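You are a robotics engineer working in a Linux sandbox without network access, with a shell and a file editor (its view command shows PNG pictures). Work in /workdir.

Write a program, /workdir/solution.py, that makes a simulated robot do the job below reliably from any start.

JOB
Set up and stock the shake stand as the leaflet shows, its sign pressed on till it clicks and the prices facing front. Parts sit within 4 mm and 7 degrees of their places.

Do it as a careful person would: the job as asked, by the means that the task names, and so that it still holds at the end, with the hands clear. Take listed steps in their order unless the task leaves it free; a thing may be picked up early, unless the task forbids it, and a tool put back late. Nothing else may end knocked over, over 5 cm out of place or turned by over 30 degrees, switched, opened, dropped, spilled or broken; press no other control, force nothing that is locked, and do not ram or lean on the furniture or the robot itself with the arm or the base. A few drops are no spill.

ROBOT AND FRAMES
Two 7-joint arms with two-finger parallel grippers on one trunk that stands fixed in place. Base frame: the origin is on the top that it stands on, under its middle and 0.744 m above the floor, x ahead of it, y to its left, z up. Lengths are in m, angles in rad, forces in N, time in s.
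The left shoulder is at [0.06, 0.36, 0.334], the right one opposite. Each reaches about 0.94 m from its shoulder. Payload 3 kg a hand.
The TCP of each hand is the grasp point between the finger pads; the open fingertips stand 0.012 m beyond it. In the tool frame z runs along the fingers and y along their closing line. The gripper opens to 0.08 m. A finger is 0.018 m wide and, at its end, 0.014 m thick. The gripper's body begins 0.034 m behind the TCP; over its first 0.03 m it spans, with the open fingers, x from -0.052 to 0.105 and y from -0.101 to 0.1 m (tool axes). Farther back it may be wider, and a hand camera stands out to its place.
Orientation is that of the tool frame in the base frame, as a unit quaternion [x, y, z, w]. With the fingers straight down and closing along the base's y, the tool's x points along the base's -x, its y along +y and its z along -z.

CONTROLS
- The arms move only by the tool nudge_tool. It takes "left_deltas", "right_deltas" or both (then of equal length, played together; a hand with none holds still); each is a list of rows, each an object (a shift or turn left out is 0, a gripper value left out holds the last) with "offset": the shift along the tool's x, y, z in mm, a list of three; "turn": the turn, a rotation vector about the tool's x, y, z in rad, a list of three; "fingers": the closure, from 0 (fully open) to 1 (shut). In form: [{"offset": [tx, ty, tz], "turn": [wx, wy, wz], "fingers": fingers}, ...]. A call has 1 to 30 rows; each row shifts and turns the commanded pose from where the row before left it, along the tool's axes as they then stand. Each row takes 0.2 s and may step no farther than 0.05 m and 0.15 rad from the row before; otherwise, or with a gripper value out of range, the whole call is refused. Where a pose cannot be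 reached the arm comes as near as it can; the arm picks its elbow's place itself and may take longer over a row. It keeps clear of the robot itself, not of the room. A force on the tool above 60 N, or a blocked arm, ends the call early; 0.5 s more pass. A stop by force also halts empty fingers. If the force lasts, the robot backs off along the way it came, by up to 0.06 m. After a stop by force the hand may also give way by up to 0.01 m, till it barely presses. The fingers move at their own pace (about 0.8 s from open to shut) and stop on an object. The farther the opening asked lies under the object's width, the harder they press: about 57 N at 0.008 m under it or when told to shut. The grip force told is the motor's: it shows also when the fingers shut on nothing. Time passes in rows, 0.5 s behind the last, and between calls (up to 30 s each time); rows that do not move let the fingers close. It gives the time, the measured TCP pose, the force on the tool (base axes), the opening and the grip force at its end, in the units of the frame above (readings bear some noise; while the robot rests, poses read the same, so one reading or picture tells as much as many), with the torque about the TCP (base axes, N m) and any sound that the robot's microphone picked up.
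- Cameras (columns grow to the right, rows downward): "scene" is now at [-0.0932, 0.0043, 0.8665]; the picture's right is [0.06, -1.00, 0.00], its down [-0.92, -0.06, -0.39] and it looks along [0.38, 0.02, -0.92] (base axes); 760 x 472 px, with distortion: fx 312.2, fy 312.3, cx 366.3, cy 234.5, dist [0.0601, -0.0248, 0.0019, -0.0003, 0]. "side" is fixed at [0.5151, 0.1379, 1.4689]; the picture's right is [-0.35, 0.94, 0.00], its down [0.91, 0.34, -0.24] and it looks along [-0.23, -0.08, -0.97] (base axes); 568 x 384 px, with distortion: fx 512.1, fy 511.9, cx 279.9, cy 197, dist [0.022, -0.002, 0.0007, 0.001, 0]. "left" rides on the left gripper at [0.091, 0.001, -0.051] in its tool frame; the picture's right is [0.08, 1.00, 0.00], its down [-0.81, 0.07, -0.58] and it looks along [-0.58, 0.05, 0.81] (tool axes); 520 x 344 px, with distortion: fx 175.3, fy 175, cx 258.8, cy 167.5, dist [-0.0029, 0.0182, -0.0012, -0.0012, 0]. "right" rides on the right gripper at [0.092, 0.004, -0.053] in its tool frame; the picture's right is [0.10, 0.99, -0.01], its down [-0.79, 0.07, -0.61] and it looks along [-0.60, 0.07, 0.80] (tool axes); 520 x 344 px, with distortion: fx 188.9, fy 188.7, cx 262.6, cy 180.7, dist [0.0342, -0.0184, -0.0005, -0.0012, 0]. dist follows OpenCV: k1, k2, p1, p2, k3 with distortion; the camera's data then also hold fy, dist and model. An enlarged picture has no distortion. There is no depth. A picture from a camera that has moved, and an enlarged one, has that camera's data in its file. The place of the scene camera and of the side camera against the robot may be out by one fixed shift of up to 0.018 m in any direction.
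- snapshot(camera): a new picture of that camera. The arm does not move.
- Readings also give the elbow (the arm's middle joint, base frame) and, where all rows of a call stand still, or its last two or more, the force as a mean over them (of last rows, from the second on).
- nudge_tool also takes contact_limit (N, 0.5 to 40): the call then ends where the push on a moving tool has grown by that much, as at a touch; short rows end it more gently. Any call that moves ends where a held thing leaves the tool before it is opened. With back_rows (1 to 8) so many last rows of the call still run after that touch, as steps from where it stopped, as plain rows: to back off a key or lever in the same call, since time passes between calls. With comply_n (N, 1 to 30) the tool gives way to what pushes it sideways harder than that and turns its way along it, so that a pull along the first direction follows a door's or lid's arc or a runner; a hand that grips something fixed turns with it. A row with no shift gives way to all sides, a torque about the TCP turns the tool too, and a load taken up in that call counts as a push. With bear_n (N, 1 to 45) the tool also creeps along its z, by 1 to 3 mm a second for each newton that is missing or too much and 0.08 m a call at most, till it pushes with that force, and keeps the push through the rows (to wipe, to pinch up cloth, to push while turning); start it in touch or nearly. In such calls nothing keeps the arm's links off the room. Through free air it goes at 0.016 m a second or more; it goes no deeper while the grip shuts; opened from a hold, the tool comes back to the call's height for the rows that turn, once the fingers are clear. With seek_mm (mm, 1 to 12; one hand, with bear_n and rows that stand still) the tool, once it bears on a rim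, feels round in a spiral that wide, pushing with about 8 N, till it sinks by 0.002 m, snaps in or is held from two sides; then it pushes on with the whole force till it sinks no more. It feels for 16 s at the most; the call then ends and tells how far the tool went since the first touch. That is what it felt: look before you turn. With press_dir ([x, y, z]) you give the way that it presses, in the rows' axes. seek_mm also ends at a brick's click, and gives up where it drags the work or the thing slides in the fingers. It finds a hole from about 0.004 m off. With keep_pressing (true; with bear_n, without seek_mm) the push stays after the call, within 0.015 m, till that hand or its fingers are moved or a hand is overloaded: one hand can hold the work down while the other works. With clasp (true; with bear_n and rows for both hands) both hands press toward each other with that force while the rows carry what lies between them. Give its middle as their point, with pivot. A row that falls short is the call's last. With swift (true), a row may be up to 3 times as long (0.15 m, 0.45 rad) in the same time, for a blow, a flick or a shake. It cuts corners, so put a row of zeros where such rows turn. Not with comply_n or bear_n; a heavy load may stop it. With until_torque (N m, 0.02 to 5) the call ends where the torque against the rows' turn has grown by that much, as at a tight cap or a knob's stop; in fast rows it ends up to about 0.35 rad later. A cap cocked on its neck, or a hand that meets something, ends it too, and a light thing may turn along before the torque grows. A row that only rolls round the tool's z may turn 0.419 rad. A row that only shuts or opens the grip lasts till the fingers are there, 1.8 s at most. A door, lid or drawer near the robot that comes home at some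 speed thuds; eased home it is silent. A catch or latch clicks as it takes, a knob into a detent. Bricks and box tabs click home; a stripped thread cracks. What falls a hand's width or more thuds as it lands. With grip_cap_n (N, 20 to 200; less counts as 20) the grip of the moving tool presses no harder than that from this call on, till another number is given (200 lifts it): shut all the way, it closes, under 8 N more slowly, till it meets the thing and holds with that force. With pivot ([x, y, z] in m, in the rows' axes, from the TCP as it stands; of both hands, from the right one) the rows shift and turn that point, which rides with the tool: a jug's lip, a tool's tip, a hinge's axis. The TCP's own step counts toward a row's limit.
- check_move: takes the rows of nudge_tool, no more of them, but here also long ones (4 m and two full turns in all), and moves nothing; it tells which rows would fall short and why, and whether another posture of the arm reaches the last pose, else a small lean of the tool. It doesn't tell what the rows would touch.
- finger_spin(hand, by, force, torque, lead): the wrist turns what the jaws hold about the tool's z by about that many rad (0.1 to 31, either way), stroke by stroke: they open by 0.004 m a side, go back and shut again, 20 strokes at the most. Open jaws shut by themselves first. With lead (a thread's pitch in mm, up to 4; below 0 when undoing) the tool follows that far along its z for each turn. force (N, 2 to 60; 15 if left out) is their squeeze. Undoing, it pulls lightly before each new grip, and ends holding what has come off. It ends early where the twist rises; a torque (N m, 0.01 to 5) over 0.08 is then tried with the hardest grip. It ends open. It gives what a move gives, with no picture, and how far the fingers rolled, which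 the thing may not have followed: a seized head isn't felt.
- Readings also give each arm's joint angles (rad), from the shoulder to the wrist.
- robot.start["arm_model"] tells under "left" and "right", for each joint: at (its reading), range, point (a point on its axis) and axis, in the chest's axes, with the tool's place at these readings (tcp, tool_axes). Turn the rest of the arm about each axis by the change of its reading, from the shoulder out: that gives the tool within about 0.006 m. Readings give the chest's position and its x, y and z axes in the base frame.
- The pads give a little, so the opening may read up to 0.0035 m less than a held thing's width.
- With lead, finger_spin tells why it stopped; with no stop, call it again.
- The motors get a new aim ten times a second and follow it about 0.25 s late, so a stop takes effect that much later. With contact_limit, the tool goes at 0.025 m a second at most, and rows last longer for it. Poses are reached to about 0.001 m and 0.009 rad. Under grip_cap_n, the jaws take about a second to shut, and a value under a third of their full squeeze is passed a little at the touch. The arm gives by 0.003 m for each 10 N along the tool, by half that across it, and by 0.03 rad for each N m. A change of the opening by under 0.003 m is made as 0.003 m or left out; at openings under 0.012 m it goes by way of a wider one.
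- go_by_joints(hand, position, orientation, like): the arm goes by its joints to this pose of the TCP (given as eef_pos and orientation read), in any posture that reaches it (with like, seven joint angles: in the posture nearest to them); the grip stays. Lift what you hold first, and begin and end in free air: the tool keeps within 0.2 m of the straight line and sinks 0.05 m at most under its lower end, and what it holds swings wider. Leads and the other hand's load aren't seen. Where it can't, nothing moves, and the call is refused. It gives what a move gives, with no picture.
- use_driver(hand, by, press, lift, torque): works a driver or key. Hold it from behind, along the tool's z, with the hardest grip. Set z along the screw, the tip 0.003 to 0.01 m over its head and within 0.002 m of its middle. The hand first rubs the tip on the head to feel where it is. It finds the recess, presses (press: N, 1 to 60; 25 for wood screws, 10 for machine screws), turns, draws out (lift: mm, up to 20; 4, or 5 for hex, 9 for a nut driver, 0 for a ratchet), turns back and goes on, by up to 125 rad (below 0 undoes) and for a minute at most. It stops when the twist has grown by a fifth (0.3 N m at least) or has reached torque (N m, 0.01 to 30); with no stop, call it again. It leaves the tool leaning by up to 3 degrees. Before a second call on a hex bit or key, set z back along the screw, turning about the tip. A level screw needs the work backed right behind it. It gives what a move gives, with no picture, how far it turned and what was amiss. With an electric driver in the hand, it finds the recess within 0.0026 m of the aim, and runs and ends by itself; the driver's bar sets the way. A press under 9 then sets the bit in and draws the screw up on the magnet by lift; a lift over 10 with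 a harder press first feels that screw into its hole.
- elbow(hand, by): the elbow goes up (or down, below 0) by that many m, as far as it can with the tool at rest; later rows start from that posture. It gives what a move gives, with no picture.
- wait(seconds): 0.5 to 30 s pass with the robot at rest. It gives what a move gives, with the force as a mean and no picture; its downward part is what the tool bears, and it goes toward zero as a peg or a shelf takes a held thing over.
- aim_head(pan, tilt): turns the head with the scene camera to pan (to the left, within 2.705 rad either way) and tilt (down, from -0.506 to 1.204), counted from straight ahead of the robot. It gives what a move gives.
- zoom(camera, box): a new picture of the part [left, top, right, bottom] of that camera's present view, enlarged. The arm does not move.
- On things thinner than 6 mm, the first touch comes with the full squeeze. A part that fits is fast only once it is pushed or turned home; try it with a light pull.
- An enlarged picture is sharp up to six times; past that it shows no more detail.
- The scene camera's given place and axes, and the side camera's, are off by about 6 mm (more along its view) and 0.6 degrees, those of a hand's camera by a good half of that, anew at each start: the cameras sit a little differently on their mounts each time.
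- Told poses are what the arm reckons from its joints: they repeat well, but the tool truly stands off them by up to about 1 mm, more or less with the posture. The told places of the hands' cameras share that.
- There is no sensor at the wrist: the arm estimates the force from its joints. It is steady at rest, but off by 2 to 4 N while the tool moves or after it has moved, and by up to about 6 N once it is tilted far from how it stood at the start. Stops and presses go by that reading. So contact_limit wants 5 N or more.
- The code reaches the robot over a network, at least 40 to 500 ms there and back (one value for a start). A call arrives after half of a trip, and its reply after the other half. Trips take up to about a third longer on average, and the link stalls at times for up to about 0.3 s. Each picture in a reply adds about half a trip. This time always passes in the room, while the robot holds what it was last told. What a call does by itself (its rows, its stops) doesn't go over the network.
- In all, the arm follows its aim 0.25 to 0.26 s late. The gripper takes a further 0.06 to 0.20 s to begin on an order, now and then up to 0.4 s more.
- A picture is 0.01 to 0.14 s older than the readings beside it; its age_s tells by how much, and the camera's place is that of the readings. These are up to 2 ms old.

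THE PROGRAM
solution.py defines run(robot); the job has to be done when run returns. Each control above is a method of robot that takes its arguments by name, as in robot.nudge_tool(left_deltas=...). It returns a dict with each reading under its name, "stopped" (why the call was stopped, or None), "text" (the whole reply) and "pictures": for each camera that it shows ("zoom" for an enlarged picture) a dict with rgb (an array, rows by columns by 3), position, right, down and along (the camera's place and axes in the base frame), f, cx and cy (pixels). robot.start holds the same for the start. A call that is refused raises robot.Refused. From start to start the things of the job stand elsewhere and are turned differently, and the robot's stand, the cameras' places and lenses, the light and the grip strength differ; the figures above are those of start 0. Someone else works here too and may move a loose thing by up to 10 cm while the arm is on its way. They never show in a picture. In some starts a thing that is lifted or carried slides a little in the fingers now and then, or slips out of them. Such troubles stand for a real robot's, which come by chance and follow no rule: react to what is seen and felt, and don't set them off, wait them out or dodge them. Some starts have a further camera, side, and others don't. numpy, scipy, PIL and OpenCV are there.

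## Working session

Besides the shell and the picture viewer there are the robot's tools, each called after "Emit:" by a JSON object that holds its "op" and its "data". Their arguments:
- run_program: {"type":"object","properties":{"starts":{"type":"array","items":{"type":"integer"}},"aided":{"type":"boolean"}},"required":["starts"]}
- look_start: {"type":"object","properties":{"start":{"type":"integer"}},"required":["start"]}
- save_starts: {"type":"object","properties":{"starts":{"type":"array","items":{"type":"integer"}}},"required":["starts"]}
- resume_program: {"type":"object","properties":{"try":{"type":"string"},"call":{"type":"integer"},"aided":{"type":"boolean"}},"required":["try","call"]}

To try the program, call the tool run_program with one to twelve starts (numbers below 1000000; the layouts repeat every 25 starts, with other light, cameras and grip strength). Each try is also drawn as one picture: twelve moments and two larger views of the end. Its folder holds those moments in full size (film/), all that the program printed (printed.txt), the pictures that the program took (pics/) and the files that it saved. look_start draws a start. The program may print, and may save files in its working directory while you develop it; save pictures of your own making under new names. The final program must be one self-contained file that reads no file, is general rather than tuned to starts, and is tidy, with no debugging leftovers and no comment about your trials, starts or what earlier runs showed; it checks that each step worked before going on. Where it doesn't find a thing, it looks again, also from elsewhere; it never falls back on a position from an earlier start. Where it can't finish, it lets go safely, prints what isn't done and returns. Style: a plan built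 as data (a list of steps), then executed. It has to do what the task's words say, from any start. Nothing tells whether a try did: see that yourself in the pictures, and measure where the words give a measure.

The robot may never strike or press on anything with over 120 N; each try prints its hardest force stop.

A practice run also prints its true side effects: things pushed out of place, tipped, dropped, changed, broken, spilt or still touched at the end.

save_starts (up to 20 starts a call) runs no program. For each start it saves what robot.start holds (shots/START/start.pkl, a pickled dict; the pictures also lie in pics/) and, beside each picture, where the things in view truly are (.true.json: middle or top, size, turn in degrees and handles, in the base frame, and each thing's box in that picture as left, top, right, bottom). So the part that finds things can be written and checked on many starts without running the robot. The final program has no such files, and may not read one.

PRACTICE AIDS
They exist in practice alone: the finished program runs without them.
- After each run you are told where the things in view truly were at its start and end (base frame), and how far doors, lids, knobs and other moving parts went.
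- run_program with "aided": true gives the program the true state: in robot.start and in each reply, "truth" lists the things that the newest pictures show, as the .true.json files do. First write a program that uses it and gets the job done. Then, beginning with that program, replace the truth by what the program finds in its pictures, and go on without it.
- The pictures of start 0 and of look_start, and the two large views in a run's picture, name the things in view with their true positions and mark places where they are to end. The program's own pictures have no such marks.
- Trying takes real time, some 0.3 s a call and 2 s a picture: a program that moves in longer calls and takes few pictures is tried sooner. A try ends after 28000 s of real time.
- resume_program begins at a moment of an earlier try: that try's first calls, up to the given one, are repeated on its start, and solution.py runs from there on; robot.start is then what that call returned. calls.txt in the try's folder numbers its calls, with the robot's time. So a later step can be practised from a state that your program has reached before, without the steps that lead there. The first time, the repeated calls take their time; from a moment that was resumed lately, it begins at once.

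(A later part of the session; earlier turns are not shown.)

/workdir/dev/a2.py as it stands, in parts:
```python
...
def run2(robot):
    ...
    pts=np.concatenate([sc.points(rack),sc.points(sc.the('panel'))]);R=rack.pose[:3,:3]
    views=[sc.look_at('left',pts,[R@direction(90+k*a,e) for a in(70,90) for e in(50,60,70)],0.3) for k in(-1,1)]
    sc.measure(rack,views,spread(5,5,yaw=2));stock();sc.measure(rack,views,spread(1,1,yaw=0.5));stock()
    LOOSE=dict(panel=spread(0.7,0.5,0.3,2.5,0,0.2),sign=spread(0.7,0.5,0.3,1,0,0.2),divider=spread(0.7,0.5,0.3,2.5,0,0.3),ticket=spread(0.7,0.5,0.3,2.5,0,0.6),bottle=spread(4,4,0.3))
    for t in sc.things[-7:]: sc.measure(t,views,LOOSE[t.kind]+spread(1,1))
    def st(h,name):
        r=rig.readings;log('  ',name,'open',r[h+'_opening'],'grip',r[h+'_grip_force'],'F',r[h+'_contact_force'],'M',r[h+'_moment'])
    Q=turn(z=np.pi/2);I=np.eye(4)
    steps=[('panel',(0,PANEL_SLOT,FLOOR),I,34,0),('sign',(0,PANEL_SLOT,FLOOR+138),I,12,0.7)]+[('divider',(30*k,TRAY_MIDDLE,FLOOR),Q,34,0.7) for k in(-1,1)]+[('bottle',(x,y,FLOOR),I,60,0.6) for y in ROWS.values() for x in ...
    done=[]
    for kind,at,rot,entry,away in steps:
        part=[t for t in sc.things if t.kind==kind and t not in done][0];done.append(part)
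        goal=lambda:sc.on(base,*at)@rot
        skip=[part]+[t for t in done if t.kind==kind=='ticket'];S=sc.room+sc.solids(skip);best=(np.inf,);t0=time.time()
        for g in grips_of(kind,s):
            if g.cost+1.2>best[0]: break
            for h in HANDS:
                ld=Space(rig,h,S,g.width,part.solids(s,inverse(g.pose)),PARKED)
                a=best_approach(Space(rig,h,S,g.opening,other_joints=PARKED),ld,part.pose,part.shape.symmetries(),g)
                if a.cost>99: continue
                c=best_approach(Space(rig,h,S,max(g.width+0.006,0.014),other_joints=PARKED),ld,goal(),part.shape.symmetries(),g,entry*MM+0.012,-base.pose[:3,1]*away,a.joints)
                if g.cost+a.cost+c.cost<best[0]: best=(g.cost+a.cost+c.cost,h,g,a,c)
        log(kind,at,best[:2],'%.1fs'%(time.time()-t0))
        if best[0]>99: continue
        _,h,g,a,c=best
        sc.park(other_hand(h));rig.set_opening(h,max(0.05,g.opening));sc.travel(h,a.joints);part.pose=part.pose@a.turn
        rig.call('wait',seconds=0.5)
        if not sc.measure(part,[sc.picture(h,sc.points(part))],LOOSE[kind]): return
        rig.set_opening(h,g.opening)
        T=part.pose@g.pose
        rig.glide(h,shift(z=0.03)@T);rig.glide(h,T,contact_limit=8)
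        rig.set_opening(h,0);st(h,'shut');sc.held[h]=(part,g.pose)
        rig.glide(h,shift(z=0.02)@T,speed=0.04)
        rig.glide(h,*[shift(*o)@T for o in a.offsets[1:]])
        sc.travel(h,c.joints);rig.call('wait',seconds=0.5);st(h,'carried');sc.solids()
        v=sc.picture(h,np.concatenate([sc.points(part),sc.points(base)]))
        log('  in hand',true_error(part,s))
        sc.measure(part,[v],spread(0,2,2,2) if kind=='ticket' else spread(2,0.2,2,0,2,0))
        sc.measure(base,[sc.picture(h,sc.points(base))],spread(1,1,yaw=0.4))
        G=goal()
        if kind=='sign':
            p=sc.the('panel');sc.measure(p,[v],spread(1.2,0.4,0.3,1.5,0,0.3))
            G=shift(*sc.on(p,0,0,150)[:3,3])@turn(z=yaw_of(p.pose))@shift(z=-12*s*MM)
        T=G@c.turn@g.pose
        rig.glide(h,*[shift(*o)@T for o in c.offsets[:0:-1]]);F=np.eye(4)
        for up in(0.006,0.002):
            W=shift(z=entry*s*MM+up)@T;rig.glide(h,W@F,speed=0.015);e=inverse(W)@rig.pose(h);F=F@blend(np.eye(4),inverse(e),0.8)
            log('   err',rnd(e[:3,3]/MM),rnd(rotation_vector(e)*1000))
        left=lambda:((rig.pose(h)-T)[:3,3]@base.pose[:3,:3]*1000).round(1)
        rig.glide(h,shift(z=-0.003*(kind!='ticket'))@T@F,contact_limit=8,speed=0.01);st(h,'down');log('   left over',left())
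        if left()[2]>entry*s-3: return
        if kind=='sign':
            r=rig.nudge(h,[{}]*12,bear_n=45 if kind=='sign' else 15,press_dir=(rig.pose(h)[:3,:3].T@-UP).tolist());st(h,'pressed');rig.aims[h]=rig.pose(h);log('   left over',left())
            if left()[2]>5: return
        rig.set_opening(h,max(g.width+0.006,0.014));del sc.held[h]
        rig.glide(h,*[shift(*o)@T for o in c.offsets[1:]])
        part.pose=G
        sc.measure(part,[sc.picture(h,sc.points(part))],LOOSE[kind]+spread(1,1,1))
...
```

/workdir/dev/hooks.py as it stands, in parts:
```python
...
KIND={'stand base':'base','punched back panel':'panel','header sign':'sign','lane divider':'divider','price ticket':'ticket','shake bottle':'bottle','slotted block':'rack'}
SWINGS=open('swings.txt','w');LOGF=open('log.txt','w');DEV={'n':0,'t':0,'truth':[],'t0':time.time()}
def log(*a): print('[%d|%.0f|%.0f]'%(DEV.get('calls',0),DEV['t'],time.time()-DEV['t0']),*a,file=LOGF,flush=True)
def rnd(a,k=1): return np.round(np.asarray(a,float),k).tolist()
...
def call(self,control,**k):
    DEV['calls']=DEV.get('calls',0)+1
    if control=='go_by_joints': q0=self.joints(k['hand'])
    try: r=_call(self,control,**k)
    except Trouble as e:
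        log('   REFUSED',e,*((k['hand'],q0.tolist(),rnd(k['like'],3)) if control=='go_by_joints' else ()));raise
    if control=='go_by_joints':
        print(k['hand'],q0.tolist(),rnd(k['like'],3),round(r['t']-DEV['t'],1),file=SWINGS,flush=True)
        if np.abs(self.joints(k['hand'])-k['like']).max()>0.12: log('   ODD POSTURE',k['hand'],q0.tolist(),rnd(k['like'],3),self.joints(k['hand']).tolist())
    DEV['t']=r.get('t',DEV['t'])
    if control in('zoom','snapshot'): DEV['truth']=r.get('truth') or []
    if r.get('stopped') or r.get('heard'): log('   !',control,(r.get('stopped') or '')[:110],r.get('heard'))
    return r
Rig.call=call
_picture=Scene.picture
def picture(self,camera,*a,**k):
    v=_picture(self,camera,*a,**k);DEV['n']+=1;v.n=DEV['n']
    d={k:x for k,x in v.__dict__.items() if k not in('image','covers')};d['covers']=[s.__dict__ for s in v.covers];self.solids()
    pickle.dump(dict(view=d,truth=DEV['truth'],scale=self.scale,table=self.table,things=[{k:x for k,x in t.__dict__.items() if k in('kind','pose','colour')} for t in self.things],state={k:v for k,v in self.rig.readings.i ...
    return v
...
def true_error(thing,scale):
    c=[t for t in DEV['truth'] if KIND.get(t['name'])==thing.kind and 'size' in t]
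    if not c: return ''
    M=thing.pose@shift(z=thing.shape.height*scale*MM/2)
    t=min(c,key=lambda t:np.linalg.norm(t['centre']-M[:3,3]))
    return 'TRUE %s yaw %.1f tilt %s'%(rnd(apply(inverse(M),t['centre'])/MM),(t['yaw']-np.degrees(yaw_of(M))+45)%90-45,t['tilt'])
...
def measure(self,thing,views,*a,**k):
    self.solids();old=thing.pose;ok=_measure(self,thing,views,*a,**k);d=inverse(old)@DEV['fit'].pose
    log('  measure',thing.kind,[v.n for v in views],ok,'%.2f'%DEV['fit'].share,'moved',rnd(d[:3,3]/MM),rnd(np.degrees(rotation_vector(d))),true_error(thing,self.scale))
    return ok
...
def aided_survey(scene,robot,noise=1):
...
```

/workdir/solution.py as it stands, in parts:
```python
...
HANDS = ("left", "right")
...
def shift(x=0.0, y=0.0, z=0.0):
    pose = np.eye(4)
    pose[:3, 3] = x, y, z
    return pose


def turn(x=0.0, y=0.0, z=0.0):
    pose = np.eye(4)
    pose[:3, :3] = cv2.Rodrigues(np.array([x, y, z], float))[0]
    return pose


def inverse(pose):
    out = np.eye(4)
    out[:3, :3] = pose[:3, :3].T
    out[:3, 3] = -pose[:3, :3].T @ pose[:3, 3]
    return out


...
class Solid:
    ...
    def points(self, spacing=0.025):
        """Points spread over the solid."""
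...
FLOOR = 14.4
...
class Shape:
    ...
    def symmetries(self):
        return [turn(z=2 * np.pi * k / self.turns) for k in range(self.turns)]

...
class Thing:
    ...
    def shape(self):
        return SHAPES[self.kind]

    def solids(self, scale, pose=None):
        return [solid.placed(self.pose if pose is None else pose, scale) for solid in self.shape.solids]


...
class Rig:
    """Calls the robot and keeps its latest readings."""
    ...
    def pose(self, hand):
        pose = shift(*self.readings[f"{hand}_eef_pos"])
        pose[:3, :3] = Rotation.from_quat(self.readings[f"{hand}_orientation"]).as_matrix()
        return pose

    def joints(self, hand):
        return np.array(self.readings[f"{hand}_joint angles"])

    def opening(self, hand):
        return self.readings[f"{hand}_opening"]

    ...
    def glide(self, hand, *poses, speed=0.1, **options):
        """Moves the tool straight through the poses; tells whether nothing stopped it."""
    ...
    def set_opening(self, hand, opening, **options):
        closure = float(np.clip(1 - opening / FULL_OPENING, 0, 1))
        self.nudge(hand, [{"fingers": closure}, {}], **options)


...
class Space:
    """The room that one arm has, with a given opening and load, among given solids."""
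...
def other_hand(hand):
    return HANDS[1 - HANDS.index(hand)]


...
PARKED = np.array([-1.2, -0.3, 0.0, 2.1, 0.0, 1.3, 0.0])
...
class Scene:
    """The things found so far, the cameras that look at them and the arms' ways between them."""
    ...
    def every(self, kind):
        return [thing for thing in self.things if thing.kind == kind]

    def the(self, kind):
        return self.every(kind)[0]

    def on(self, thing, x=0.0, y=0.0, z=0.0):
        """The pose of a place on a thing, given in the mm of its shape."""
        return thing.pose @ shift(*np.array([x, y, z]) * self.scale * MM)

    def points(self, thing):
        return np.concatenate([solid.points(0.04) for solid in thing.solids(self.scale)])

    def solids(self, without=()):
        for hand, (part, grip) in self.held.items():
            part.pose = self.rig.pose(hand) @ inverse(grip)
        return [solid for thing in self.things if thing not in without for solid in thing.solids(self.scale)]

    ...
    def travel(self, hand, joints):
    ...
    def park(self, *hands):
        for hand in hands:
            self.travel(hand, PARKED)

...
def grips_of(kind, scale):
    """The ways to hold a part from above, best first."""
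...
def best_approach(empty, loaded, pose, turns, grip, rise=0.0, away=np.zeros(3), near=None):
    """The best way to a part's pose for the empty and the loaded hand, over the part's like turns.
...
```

View /workdir/v/a.png

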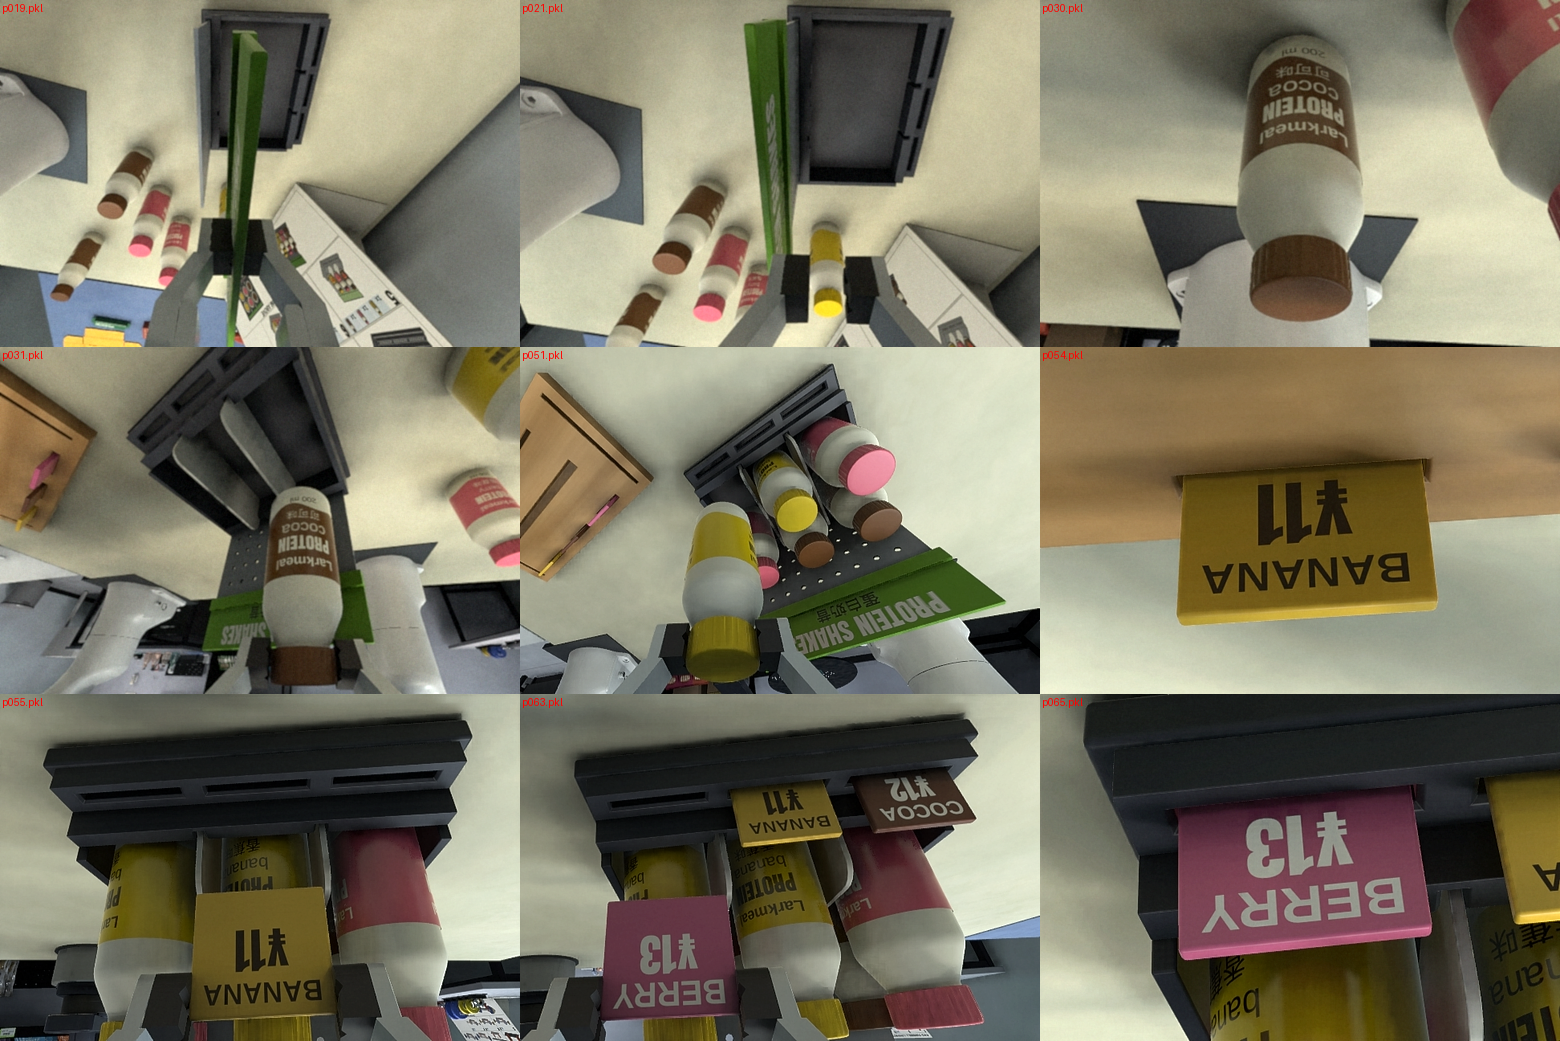

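```bash
cd /workdir && python3 - <<'E'
s=open('dev/a2.py').read()
s=s.replace("""        if not sc.measure(part,[sc.picture(h,sc.points(part))],LOOSE[kind]): return
""","""        if not sc.measure(part,[sc.picture(h,sc.points(part))],LOOSE[kind]): log('EVENT not there');sc.picture(h);sc.picture('scene');continue
""")
s=s.replace("st(h,'shut');sc.held[h]=(part,g.pose)","""st(h,'shut')
        if abs(rig.opening(h)-g.width)>0.003: log('EVENT bad grip');sc.picture(h);rig.set_opening(h,g.opening);rig.glide(h,shift(z=0.08)@T);sc.picture(h);continue
        sc.held[h]=(part,g.pose)""")
s=s.replace("""        log('  in hand',true_error(part,s))
""","""        log('  in hand',true_error(part,s))
        if rig.opening(h)<0.4*g.width: log('EVENT lost');del sc.held[h];sc.things.remove(part);sc.park(h);sc.picture('scene');continue
""")
s=s.replace("for up in(0.006,0.002):","for up in(0.003,):").replace("speed=0.015);e=","speed=0.03);e=").replace("contact_limit=8,speed=0.01)","contact_limit=8,speed=0.025)")
s=s.replace("shift(z=-0.003*(kind!='ticket'))","shift(z=-0.003*(kind=='sign'))").replace("(x,y,FLOOR),I,60","(x,y,FLOOR),I,30")
s=s.replace("for g in grips_of(kind,s):","for g in grips_of(kind,s)[:3 if kind=='bottle' else 99]:")
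open('dev/a2.py','w').write(s)
s=open('dev/hooks.py').read()
s=s.replace("""    if control in('zoom','snapshot'): DEV['truth']=r.get('truth') or []
""","""    if control in('zoom','snapshot'):
        DEV['truth']=r.get('truth') or []
        for t in DEV['truth']:
            if 'size' in t:
                L=DEV.setdefault('seen',{}).setdefault(t['name'],[])
                if not any(np.linalg.norm(np.subtract(c,t['centre']))<0.004 for c in L): L.append(t['centre']);print(DEV['calls'],round(DEV['t']),t['name'],t['centre'],t['yaw'],t['tilt'],file=TRUTHF,flush=True)
""").replace("SWINGS=open(","TRUTHF=open('truth.txt','w');SWINGS=open(")
open('dev/hooks.py','w').write(s)
E
cat src/*.py dev/hooks.py dev/a2.py > solution.py
```

```text
(no output)
```

Emit:
{"op": "run_program", "data": {"starts": [1,2,3,6], "aided": true}}

```text
start 1: the program ran to its end; ended at 152 s after 88 calls; force stops 0; side effects: shake sign is still touched; picture: runs/018_start1/film.png
truly, at the start (base frame, m): stand base middle [0.378, 0.145, 0.023], turned -81.0 degrees; punched back panel middle [0.334, 0.434, 0.08], turned -103.0 degrees; lane divider middle [0.314, 0.577, 0.034], turned 77.0 degrees; lane divider middle [0.255, 0.313, 0.034], turned 77.0 degrees; price ticket middle [0.231, 0.457, 0.026], turned 77.0 degrees; shake bottle middle [0.303, -0.187, 0.061], turned 69.0 degrees; shake bottle middle [0.31, -0.1, 0.061], turned 39.0 degrees; price ticket middle [0.214, 0.384, 0.026], turned 77.0 degrees; shake bottle middle [0.162, -0.279, 0.061], turned 133.0 degrees; shake bottle middle [0.157, 0.057, 0.061], turned 171.0 degrees; price ticket middle [0.247, 0.53, 0.026], turned 77.0 degrees; shake bottle middle [0.148, -0.056, 0.061], turned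 -143.0 degrees; shake bottle middle [0.372, -0.028, 0.061], turned 98.0 degrees; header sign middle [0.289, 0.444, 0.034], turned 77.0 degrees; stand leaflet middle [0.599, -0.169, 0.138], turned -89.0 degrees; stapler arm middle [0.642, -0.571, 0.037], turned to -0.0 degrees (shut 0.0, open 9.0)
truly, at the end (base frame, m): stand base middle [0.378, 0.145, 0.023], turned -81.0 degrees; punched back panel middle [0.45, 0.156, 0.088], turned 99.0 degrees; lane divider middle [0.314, 0.577, 0.034], turned 77.0 degrees; lane divider middle [0.255, 0.313, 0.034], turned 77.0 degrees; price ticket middle [0.231, 0.457, 0.026], turned 77.0 degrees; shake bottle middle [0.303, -0.187, 0.061], turned 69.0 degrees; shake bottle middle [0.31, -0.1, 0.061], turned 39.0 degrees; price ticket middle [0.214, 0.384, 0.026], turned 77.0 degrees; shake bottle middle [0.162, -0.279, 0.061], turned 133.0 degrees; shake bottle middle [0.157, 0.057, 0.061], turned 171.0 degrees; price ticket middle [0.248, 0.53, 0.026], turned 77.0 degrees; shake bottle middle [0.148, -0.056, 0.061], turned -143.0 degrees; shake bottle middle [0.372, -0.028, 0.061], turned 98.0 degrees; header sign middle [0.453, 0.152, 0.187], turned -81.0 degrees; stand leaflet middle [0.599, -0.169, 0.138], turned -89.0 degrees; slotted block middle [0.285, 0.445, 0.008], turned -103.0 degrees
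truly, parts that move: stapler arm turns from 0 (shut) to 9 (open) degrees: -0 at the start, -0 to -0 on the way, -0 at the end

start 2: the program ran to its end; ended at 364 s after 195 calls; force stops 0; side effects: none; picture: runs/018_start2/film.png
truly, at the start (base frame, m): stand base middle [0.374, 0.146, 0.014], turned -8.0 degrees; punched back panel middle [0.465, 0.477, 0.071], turned -55.0 degrees; lane divider middle [0.346, 0.558, 0.025], turned 125.0 degrees; lane divider middle [0.502, 0.338, 0.025], turned 125.0 degrees; price ticket middle [0.379, 0.416, 0.017], turned 125.0 degrees; shake bottle middle [0.202, 0.236, 0.052], turned -97.0 degrees; shake bottle middle [0.464, -0.112, 0.052], turned -81.0 degrees; price ticket middle [0.422, 0.355, 0.017], turned 125.0 degrees; shake bottle middle [0.24, -0.074, 0.052], turned -119.0 degrees; shake bottle middle [0.231, -0.258, 0.052], turned -136.0 degrees; price ticket middle [0.336, 0.477, 0.017], turned 125.0 degrees; shake bottle middle [0.354, -0.214, 0.052], turned -113.0 degrees; shake bottle middle [0.432, -0.031, 0.052], turned 145.0 degrees; header sign middle [0.428, 0.451, 0.025], turned 125.0 degrees; stand leaflet middle [0.649, -0.168, 0.122], turned -89.0 degrees; slotted block middle [0.424, 0.448, -0.001], turned -55.0 degrees
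truly, at the end (base frame, m): stand base middle [0.374, 0.146, 0.014], turned -8.0 degrees; punched back panel middle [0.385, 0.216, 0.079], turned -8.0 degrees; lane divider middle [0.346, 0.154, 0.033], turned -8.0 degrees; lane divider middle [0.499, 0.368, 0.009], turned -54.0 degrees; price ticket middle [0.379, 0.416, 0.017], turned 125.0 degrees; shake bottle middle [0.321, 0.184, 0.066], turned 172.0 degrees; shake bottle middle [0.38, 0.175, 0.066], turned 142.0 degrees; price ticket middle [0.422, 0.355, 0.017], turned 125.0 degrees; shake bottle middle [0.243, -0.069, 0.052], turned -119.0 degrees; shake bottle middle [0.231, -0.258, 0.052], turned -136.0 degrees; price ticket middle [0.336, 0.477, 0.017], turned 125.0 degrees; shake bottle middle [0.354, -0.214, 0.052], turned -113.0 degrees; shake bottle middle [0.432, -0.031, 0.052], turned 145.0 degrees; header sign middle [0.385, 0.216, 0.172], turned 172.0 degrees; stand leaflet middle [0.649, -0.168, 0.122], turned -89.0 degrees
truly, parts that move: stapler arm turns from 0 (shut) to 9 (open) degrees: -0 at the start, -0 to -0 on the way, -0 at the end

start 3: the program ran to its end; ended at 453 s after 255 calls; force stops 0; side effects: shake berry ticket is still touched; picture: runs/018_start3/film.png
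truly, at the start (base frame, m): stand base middle [0.4, 0.125, 0.015], turned 0.0 degrees; punched back panel middle [0.375, 0.404, 0.071], turned -87.0 degrees; lane divider middle [0.317, 0.535, 0.026], turned 93.0 degrees; lane divider middle [0.332, 0.268, 0.026], turned 93.0 degrees; price ticket middle [0.27, 0.398, 0.018], turned 93.0 degrees; shake bottle middle [0.398, -0.167, 0.053], turned 34.0 degrees; shake bottle middle [0.221, -0.007, 0.053], turned -12.0 degrees; price ticket middle [0.274, 0.324, 0.018], turned 93.0 degrees; shake bottle middle [0.099, -0.167, 0.053], turned 17.0 degrees; shake bottle middle [0.205, -0.259, 0.053], turned 100.0 degrees; price ticket middle [0.266, 0.472, 0.018], turned 93.0 degrees; shake bottle middle [0.314, -0.051, 0.053], turned 154.0 degrees; shake bottle middle [0.361, -0.289, 0.053], turned 79.0 degrees; header sign middle [0.329, 0.402, 0.026], turned 93.0 degrees; stand leaflet middle [0.628, -0.252, 0.135], turned -91.0 degrees; calculator middle [0.677, 0.495, 0.001], turned -72.0 degrees
truly, at the end (base frame, m): stand base middle [0.4, 0.125, 0.015], turned 0.0 degrees; punched back panel middle [0.401, 0.193, 0.079], turned -180.0 degrees; lane divider middle [0.371, 0.128, 0.034], turned 0.0 degrees; lane divider middle [0.43, 0.127, 0.034], turned 180.0 degrees; price ticket middle [0.271, 0.398, 0.018], turned 93.0 degrees; shake bottle middle [0.398, -0.167, 0.053], turned 34.0 degrees; shake bottle middle [0.221, -0.007, 0.053], turned -12.0 degrees; price ticket middle [0.46, 0.053, 0.038], turned 0.0 degrees; shake bottle middle [0.099, -0.167, 0.053], turned 17.0 degrees; shake bottle middle [0.342, 0.099, 0.066], turned 1.0 degrees; price ticket middle [0.4, 0.053, 0.026], turned 0.0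 degrees; shake bottle middle [0.4, 0.1, 0.066], turned -150.0 degrees; shake bottle middle [0.459, 0.1, 0.066], turned -30.0 degrees; header sign middle [0.401, 0.191, 0.172], turned 180.0 degrees; stand leaflet middle [0.628, -0.252, 0.135], turned -91.0 degrees; purple-collared spray head middle [0.43, 0.81, 0.09], turned -92.0 degrees
truly, parts that move: stapler arm turns from 0 (shut) to 9 (open) degrees: -0 at the start, -0 to -0 on the way, -0 at the end

start 6: the program ran to its end; ended at 528 s after 295 calls; force stops 0; side effects: none; picture: runs/018_start6/film.png
truly, at the start (base frame, m): stand base middle [0.385, 0.128, 0.016], turned 139.0 degrees; punched back panel middle [0.443, 0.427, 0.075], turned -120.0 degrees; lane divider middle [0.467, 0.573, 0.028], turned 60.0 degrees; lane divider middle [0.328, 0.333, 0.028], turned 60.0 degrees; price ticket middle [0.349, 0.482, 0.019], turned 60.0 degrees; shake bottle middle [0.367, -0.073, 0.055], turned -141.0 degrees; shake bottle middle [0.233, -0.083, 0.055], turned 93.0 degrees; price ticket middle [0.31, 0.415, 0.019], turned 60.0 degrees; shake bottle middle [0.425, -0.181, 0.055], turned 32.0 degrees; shake bottle middle [0.24, -0.205, 0.055], turned 83.0 degrees; price ticket middle [0.387, 0.548, 0.019], turned 60.0 degrees; shake bottle middle [0.352, -0.308, 0.055], turned -177.0 degrees; shake bottle middle [0.178, 0.121, 0.055], turned -164.0 degrees; header sign middle [0.402, 0.451, 0.028], turned 60.0 degrees; stand leaflet middle [0.598, -0.243, 0.119], turned -99.0 degrees; slotted block middle [0.398, 0.453, 0.001], turned -120.0 degrees
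truly, at the end (base frame, m): stand base middle [0.385, 0.128, 0.016], turned 139.0 degrees; punched back panel middle [0.338, 0.073, 0.083], turned 139.0 degrees; lane divider middle [0.407, 0.106, 0.036], turned -41.0 degrees; lane divider middle [0.36, 0.146, 0.036], turned 139.0 degrees; price ticket middle [0.48, 0.143, 0.028], turned 139.0 degrees; shake bottle middle [0.413, 0.064, 0.07], turned 48.0 degrees; shake bottle middle [0.233, -0.083, 0.055], turned 93.0 degrees; price ticket middle [0.387, 0.225, 0.028], turned 139.0 degrees; shake bottle middle [0.425, -0.181, 0.055], turned 32.0 degrees; shake bottle middle [0.448, 0.106, 0.07], turned 111.0 degrees; price ticket middle [0.434, 0.184, 0.028], turned 139.0 degrees; shake bottle middle [0.401, 0.146, 0.07], turned 79.0 degrees; shake bottle middle [0.356, 0.188, 0.07], turned 19.0 degrees; header sign middle [0.338, 0.073, 0.18], turned -41.0 degrees
truly, parts that move: stapler arm turns from 0 (shut) to 9 (open) degrees: -0 at the start, -0 to -0 on the way, -0 at the end
```

```bash
cd /workdir; for d in $(ls -d runs/* | tail -4); do echo $d; grep -E "calibrated|EVENT|in hand|False|REFUSED|Error|Trouble|  ! " $d/log.txt | cut -c1-150; tail -2 $d/log.txt | cut -c1-150; done
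```

```text
runs/018_start1
[38|77|71] calibrated 1.000910154561908 -0.0008477196305934874 TRUE [-0.1, 1.6, -0.2] yaw 0.4 tilt 0 {'left': ([0.2, 0.6, -2.5], [-3.5, -1.9, 2.9]), '
[57|110|109]   in hand TRUE [1.4, -0.0, 0.4] yaw 0.2 tilt 0
[78|138|139]    REFUSED go_by_joints was refused: it found no way there; nothing moved left [0.216, -0.182, -0.279, 2.754, 2.714, -0.534, -1.494] [0.3
[83|145|147]   in hand TRUE [2.6, -0.2, -0.5] yaw 0.5 tilt 0
[87|149|154]    ! nudge_tool stopped in row 5 (left hand): the force on the tool changed by as much as was asked; the commanded pose now li None
[88|152|158]    pressed open 0.0039 grip 26.1 F [-3.9, 3.3, 44.5] M [0.0, 0.22, -0.09]
[88|152|158]    left over [2.1 4.9 5.3]
runs/018_start2
[39|91|78] calibrated 0.9947917418175832 -0.010321204804707211 TRUE [-0.3, 0.6, 0.4] yaw 0.3 tilt 0 {'left': ([3.2, 1.6, -6.5], [-3.3, 7.4, 0.1]), 'ri
[59|124|115]   in hand TRUE [-0.4, -0.9, -1.1] yaw 0.1 tilt 0
[81|155|146]   in hand TRUE [-0.6, -0.6, 0.1] yaw -0.5 tilt 0
[85|160|153]    ! nudge_tool stopped in row 5 (left hand): the force on the tool changed by as much as was asked; the commanded pose now li snap
[101|186|177]    REFUSED go_by_joints was refused: it found no way there; nothing moved left [-0.314, -0.005, -0.293, 2.777, -0.003, 0.543, -3.131] [-
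[106|197|193]   in hand TRUE [0.2, 0.0, 0.7] yaw 0.4 tilt 0
[125|229|225]    ! nudge_tool stopped in row 4 (left hand): the held thing left the tool; the commanded pose is now the measured one None
[131|237|231]   in hand TRUE [17.4, 58.7, -69.8] yaw 0.4 tilt 0
[131|237|231] EVENT lost
[153|281|269]   in hand TRUE [0.2, -0.1, -0.1] yaw 0.4 tilt 0
[177|330|316]   in hand TRUE [0.7, 0.0, -0.5] yaw -29.0 tilt 0
[195|364|351]    ! go_by_joints stopped (left hand): the held thing left the tool; the commanded pose is now the measured one None
    raise Trouble(f"the {hand} arm was stopped: {reply['stopped']}")
<run_path>.Trouble: the left arm was stopped: stopped (left hand): the held thing left the tool; the commanded pose is now the measured one
<run_path>.Trouble: the left arm was stopped: stopped (left hand): the held thing left the tool; the commanded pose is now the measured one

runs/018_start3
[42|92|82] calibrated 0.9895953038936085 -0.009144517305057767 TRUE [-0.2, 1.4, 0.4] yaw 0.0 tilt 0 {'left': ([0.1, -1.8, 1.1], [2.5, -1.9, 2.4]), 'ri
[62|126|117]   in hand TRUE [-0.3, 0.3, 0.6] yaw -0.2 tilt 0
[81|153|144]    REFUSED go_by_joints was refused: it found no way there; nothing moved left [0.686, 0.213, -0.988, 2.639, -2.634, -0.387, 0.864] [0.66
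[87|163|155]   in hand TRUE [-0.5, 0.1, 0.7] yaw -0.1 tilt 0
[91|168|162]    ! nudge_tool stopped in row 5 (left hand): the force on the tool changed by as much as was asked; the commanded pose now li None
[92|171|165]    ! nudge_tool  snap
[111|204|201]   in hand TRUE [-0.3, 0.3, 1.0] yaw 0.0 tilt 0
[135|243|244]   in hand TRUE [-0.3, -0.4, 0.2] yaw 0.2 tilt 0
[157|291|309]   in hand TRUE [-1.1, 0.2, 0.2] yaw -28.9 tilt 0
[177|323|339]   in hand TRUE [0.1, 0.2, -0.5] yaw -30.2 tilt 0
[199|363|376]   in hand TRUE [-0.9, 0.6, -0.1] yaw 0.3 tilt 0
[223|402|411]   in hand TRUE [-0.1, -0.5, 0.4] yaw 0.1 tilt 0
[251|448|455]   in hand TRUE [-0.1, 0.1, 0.0] yaw 0.2 tilt 3
[255|453|461]    ! nudge_tool stopped in row 3 (right hand): the force on the tool changed by as much as was asked; the commanded pose now l None
[255|453|461]    down open 0.0444 grip 48.3 F [1.3, -0.3, -0.6] M [-0.04, 0.22, -0.07]
[255|453|461]    left over [-0.1  0.3  9.4]
runs/018_start6
[41|88|78] calibrated 1.0260817705152185 -0.008633926058668749 TRUE [0.6, 1.0, 0.0] yaw 0.2 tilt 0 {'left': ([2.3, 1.3, -1.0], [4.1, 2.3, 3.2]), 'righ
[61|124|115]   in hand TRUE [-1.0, 0.3, 0.1] yaw 0.1 tilt 0
[81|152|144]   in hand TRUE [-0.5, 0.0, 0.8] yaw 0.1 tilt 0
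[85|158|151]    ! nudge_tool stopped in row 5 (left hand): the force on the tool changed by as much as was asked; the commanded pose now li snap
[102|184|180]   in hand TRUE [-0.6, -0.3, 0.3] yaw -0.2 tilt 0
[126|227|223]   in hand TRUE [0.6, 0.2, 0.3] yaw 0.1 tilt 0
[149|269|271]   in hand TRUE [-0.4, -0.7, 0.5] yaw -0.9 tilt 0
[156|278|282]   measure bottle [33] False 0.00 moved [0.0, 0.0, 0.0] [0.0, 0.0, 0.0] TRUE [-1.7, -0.0, 0.2] yaw -0.9 tilt 0
[174|327|332]   in hand TRUE [0.1, -0.9, -1.1] yaw 32.1 tilt 0
[195|362|365]   in hand TRUE [-0.4, -0.6, -1.3] yaw 0.1 tilt 0
[199|369|373]    ! nudge_tool stopped in row 8 (left hand): the force on the tool changed by as much as was asked; the commanded pose now li None
[220|407|404]   in hand TRUE [0.9, -0.3, -0.7] yaw 0.5 tilt 0
[246|456|444]   in hand TRUE [0.4, 0.6, 1.3] yaw 0.4 tilt 3
[250|461|450]    ! nudge_tool stopped in row 3 (left hand): the force on the tool changed by as much as was asked; the commanded pose now li None
[266|486|473]   in hand TRUE [0.5, 0.8, 1.4] yaw 0.5 tilt 4
[286|514|500]   in hand TRUE [0.3, 0.9, 0.1] yaw -0.6 tilt 4
[290|519|506]    left over [-0.1 -0.9 -0. ]
[293|522|510]   measure ticket [57] True 0.90 moved [-0.3, -0.2, -1.4] [3.0, -0.0, 0.7] TRUE [0.4, 1.7, -1.4] yaw -0.4 tilt 0
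```

```bash
cd /workdir && grep -v ODD runs/018_start2/log.txt | sed -n '/^\[11[3-9]/,/^\[14[0-9]/p' | cut -c1-190; grep -v ODD runs/018_start2/log.txt | grep -E '^\[1(8[3-9]|9)' | cut -c1-190; sed -n '120,127p;189,196p' runs/018_start2/calls.txt; grep -E "divider" runs/018_start2/truth.txt; grep -h "shut" runs/018*/log.txt | cut -c1-60 | awk '{print $4,$6}' | tr '\n' ';'; grep -hE "inf" runs/018*/log.txt | cut -c1-100; grep -v ODD runs/018_start1/log.txt | tail -14 | cut -c1-170
```

```text
[113|206|206]   measure divider [25] True 1.00 moved [0.1, -0.5, 0.3] [0.1, -0.0, 0.0] TRUE [0.6, -0.0, -0.1] yaw 0.3 tilt 0
[113|206|207] divider (30, 3.6, 14.4) (np.float64(1.1536289823306027), 'left') 1.3s
[119|219|215]   measure divider [26] True 1.00 moved [-0.1, -0.3, 0.0] [0.0, -0.0, 0.0] TRUE [0.9, 0.4, 0.1] yaw -0.4 tilt 0
[123|226|220]    shut open 0.0031 grip 44.8 F [-0.1, -1.4, -0.6] M [0.29, -0.13, 0.13]
[125|229|225]    ! nudge_tool stopped in row 4 (left hand): the held thing left the tool; the commanded pose is now the measured one None
[130|237|230]    carried open 0.0 grip 35.0 F [-1.3, -1.4, -1.0] M [0.16, -0.17, -0.06]
[131|237|231]   in hand TRUE [17.4, 58.7, -69.8] yaw 0.4 tilt 0
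[131|237|231] EVENT lost
[135|245|239] bottle (-60.0, 30.6, 14.4) (np.float64(1.4825296776151693), 'right') 2.5s
[141|259|248]   measure bottle [29] True 0.96 moved [2.0, 0.4, 0.4] [0.0, 0.0, 0.0] TRUE [-0.4, -0.1, 0.3] yaw -0.4 tilt 0
[184|340|327]   measure bottle [36] True 0.98 moved [0.8, -0.3, -1.2] [0.0, 0.0, 0.0] TRUE [0.5, 0.3, 1.5] yaw -29.7 tilt 0
[184|340|335] bottle (60.0, 30.6, 14.4) (np.float64(1.0241665770491282), 'left') 8.6s
[188|354|343]   measure bottle [37] True 0.96 moved [0.4, -4.3, 0.5] [0.0, 0.0, 0.0] TRUE [-0.7, 0.0, 0.2] yaw -30.0 tilt 0
[192|360|347]    shut open 0.0347 grip 44.8 F [1.0, -1.7, -0.4] M [0.35, 0.08, 0.06]
[195|364|351]    ! go_by_joints stopped (left hand): the held thing left the tool; the commanded pose is now the measured one None
[195|364|351] Traceback (most recent call last):
120 222.1 s nudge_tool
121 224.1 s nudge_tool
122 225.5 s nudge_tool
123 227.0 s nudge_tool
124 228.7 s nudge_tool
125 231.4 s go_by_joints
126 232.8 s go_by_joints
127 234.2 s go_by_joints
189 356.7 s nudge_tool
190 358.7 s nudge_tool
191 360.2 s nudge_tool
192 361.6 s nudge_tool
193 363.0 s nudge_tool
194 364.3 s go_by_joints
1 0 lane divider [0.346, 0.558, 0.025] 125.0 0
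1 0 lane divider [0.502, 0.338, 0.025] 125.0 0
106 197 lane divider [0.343, 0.137, 0.103] -8.0 0
113 206 lane divider [0.346, 0.154, 0.033] -8.0 0
131 237 lane divider [0.499, 0.368, 0.009] -54.0 90
0.003 25.9;0.0037 25.6;0.0031 44.3;0.0037 44.9;0.0031 44.7;0.0031 44.8;0.0332 45.5;0.0347 44.8;0.0347 44.8;0.0031 49.2;0.0034 49.3;0.0029 49.1;0.0029 49.0;0.0343 49.1;0.0343 48.5;0.0337 49.6;0.0445 48.8;0.0444 49.1;0.0031 57.6;0.0037 57.5;0.0031 57.7;0.0031 58.2;0.0344 57.9;0.0357 57.9;0.0344 58.1;0.0344 57.7;0.0462 57.9;0.0462 57.3;0.0462 58.0;[142|252|265] bottle (-60.0, 30.6, 14.4) (inf,) 7.5s
[142|252|274] bottle (0.0, 30.6, 14.4) (inf,) 8.8s
[142|252|277] bottle (60.0, 30.6, 14.4) (inf,) 2.8s
[230|409|424] ticket (-60.0, -71.3, 17.4) (inf,) 2.2s
[156|278|291] bottle (0.0, 30.6, 14.4) (inf,) 9.1s
[156|278|298] bottle (60.0, 30.6, 14.4) (inf,) 6.6s
[70|128|129]   measure sign [18] True 0.91 moved [-1.2, 2.5, 0.3] [2.3, 0.0, -0.4] TRUE [2.5, 0.8, -0.3] yaw 0.2 tilt 0
[74|134|134]    shut open 0.0037 grip 25.6 F [0.8, 1.4, 1.6] M [0.16, -0.04, 0.04]
[78|138|139]    REFUSED go_by_joints was refused: it found no way there; nothing moved left [0.216, -0.182, -0.279, 2.754, 2.714, -0.534, -1.494] [0.364, -0.26, -0.153, 2
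[82|145|147]    carried open 0.0039 grip 26.2 F [1.1, 0.2, 0.3] M [0.04, -0.1, -0.04]
[83|145|147]   in hand TRUE [2.6, -0.2, -0.5] yaw 0.5 tilt 0
[83|145|147]   measure sign [19] True 0.95 moved [2.2, -0.1, -0.9] [-0.0, -0.1, 0.0] TRUE [0.5, -0.1, 0.4] yaw 0.5 tilt 0
[84|145|148]   measure base [20] True 0.94 moved [0.4, -0.1, 0.0] [0.0, 0.0, -0.0] TRUE [-0.5, 1.8, -0.2] yaw 0.5 tilt 0
[84|145|148]   measure panel [19] True 0.95 moved [0.0, -0.3, -0.0] [-0.1, -0.0, 0.3] TRUE [0.0, -2.9, -1.3] yaw 0.1 tilt 0
[86|148|152]    err [0.4, 0.4, -0.4] [1.4, -2.9, 5.3]
[87|149|154]    ! nudge_tool stopped in row 5 (left hand): the force on the tool changed by as much as was asked; the commanded pose now li None
[87|149|154]    down open 0.0039 grip 25.7 F [0.0, 0.8, 1.8] M [-0.14, 0.06, -0.09]
[87|149|154]    left over [ 1.2 -0.3  6.3]
[88|152|158]    pressed open 0.0039 grip 26.1 F [-3.9, 3.3, 44.5] M [0.0, 0.22, -0.09]
[88|152|158]    left over [2.1 4.9 5.3]
```

View /workdir/runs/018_start2/film.png

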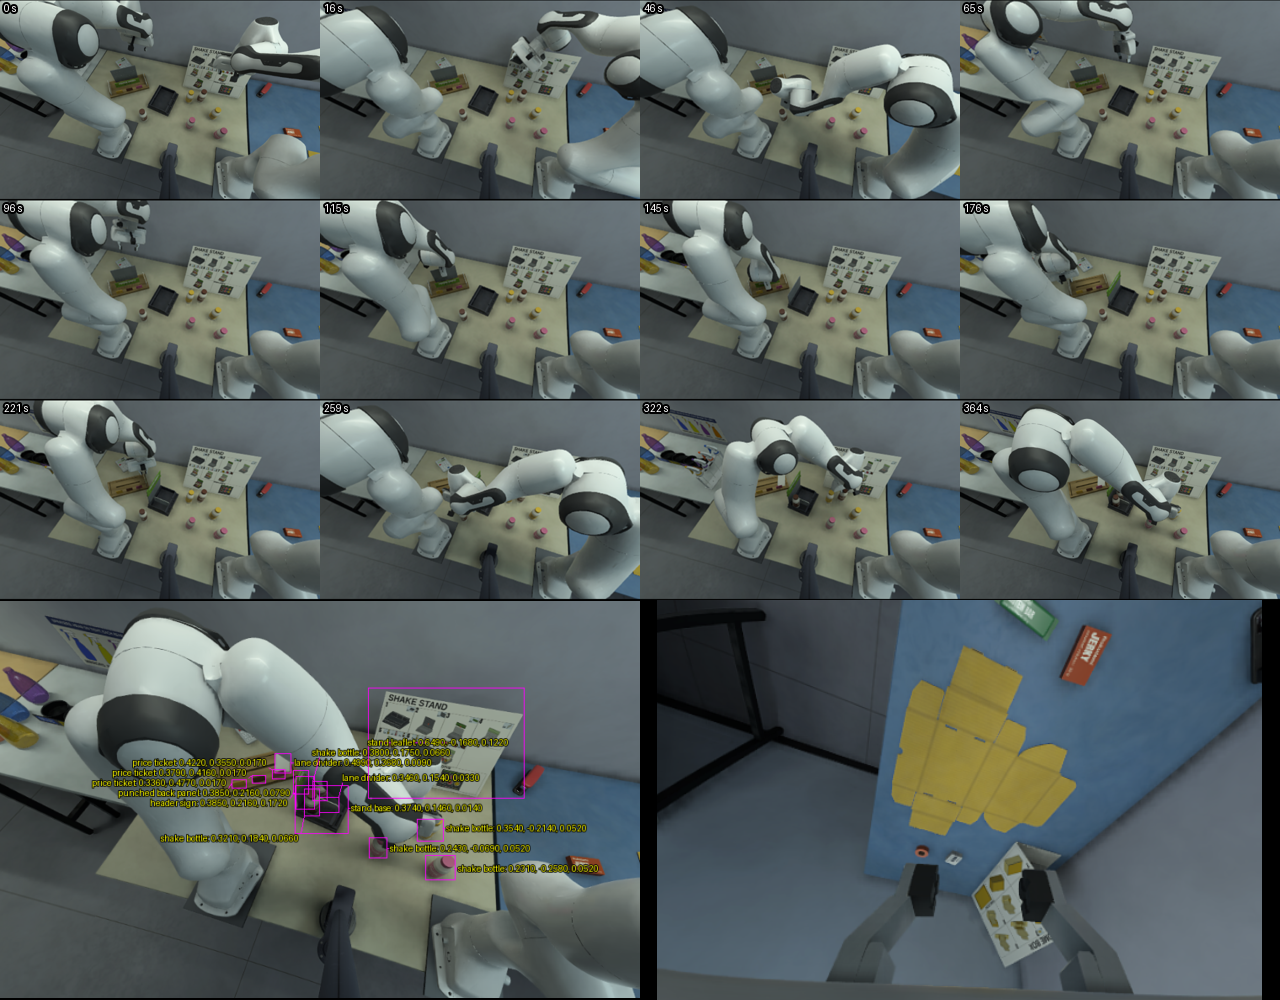

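```bash
cd /workdir && cat > dev/e8.py <<'E'
def run(robot):
    try: run2(robot)
    except Exception: log(traceback.format_exc())
def run2(robot):
    rig=Rig(robot);sc=Scene(rig);aided_survey(sc,robot,0)
    T=robot.start['truth']+DEV['truth'];b=[t for t in T if t['name']=='stand base'][0];s=sc.scale=b['size'][0]/0.2;sc.table=b['foot_top_z'][0]
    for t in sc.things: t.pose[2,3]=sc.table
    rack=sc.the('rack')
    sc.things+=[Thing(k,sc.on(rack,x,y,6)@turn(z=np.radians(a))@turn(x=0.05*(k=='panel'))) for k,x,y,a in [('panel',0,55,0),('sign',0,4.5,0),('divider',-135,0,90),('divider',135,0,90)]+[('ticket',x,-55,180) for x in(-75,0,75)]]
    def tr(part): DEV['truth']=rig.readings.get('truth') or [];sc.solids();return true_error(part,s)
    for part in [t for k in('panel','sign','divider','bottle','ticket') for t in sc.every(k)]:
        S=sc.room+sc.solids([part]);best=(np.inf,)
        for g in grips_of(part.kind,s)[:3]:
            if best[0]<2: break
            for h in HANDS:
                a=best_approach(Space(rig,h,S,g.opening,other_joints=PARKED),Space(rig,h,S,g.width,part.solids(s,inverse(g.pose)),PARKED),part.pose,part.shape.symmetries()[::3 if part.kind=='bottle' else 1],g,near=rig.joints(h))
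                if g.cost+a.cost<best[0]: best=(g.cost+a.cost,h,g,a)
        if best[0]>99: continue
        _,h,g,a=best
        sc.park(other_hand(h));rig.set_opening(h,g.opening);sc.travel(h,a.joints);P=part.pose=part.pose@a.turn
        sc.picture(h);log(part.kind,'before',true_error(part,s));T=P@g.pose
        rig.glide(h,shift(z=0.02)@T);rig.glide(h,T,contact_limit=10);rig.set_opening(h,0);log('   shut',rig.opening(h),tr(part))
        if abs(rig.opening(h)-g.width)>0.003: log('EVENT bad grip');rig.set_opening(h,g.opening);rig.glide(h,shift(z=0.12)@T);sc.picture(h);continue
        sc.held[h]=(part,g.pose);ok=True
        for o,sp in(((0,0,0.03),0.03),((0,0,0.07),0.04),((0,0,0.16),0.06),((0.05,0.1*(-1 if h=='left' else 1),0.2),0.1),((0,0,0.16),0.15),((0,0,0.02),0.12)):
            rig.glide(h,shift(*o)@T,speed=sp);log('    at',rnd((rig.pose(h)-T)[:3,3]*1000,0),rig.opening(h),tr(part))
            if rig.readings['stopped'] or rig.opening(h)<0.4*g.width: ok=False;break
        del sc.held[h];part.pose=P
        if ok: rig.glide(h,shift(z=0.001)@T,contact_limit=8);rig.set_opening(h,g.opening);rig.glide(h,shift(z=0.1)@T,speed=0.2)
        else:
            rig.set_opening(h,0.07);rig.glide(h,shift(z=0.08)@rig.pose(h));sc.picture(h);log('EVENT drop',part.kind,DEV['n'],true_error(part,s))
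E
cat src/*.py dev/hooks.py dev/e8.py > solution.py
```

```text
(no output)
```

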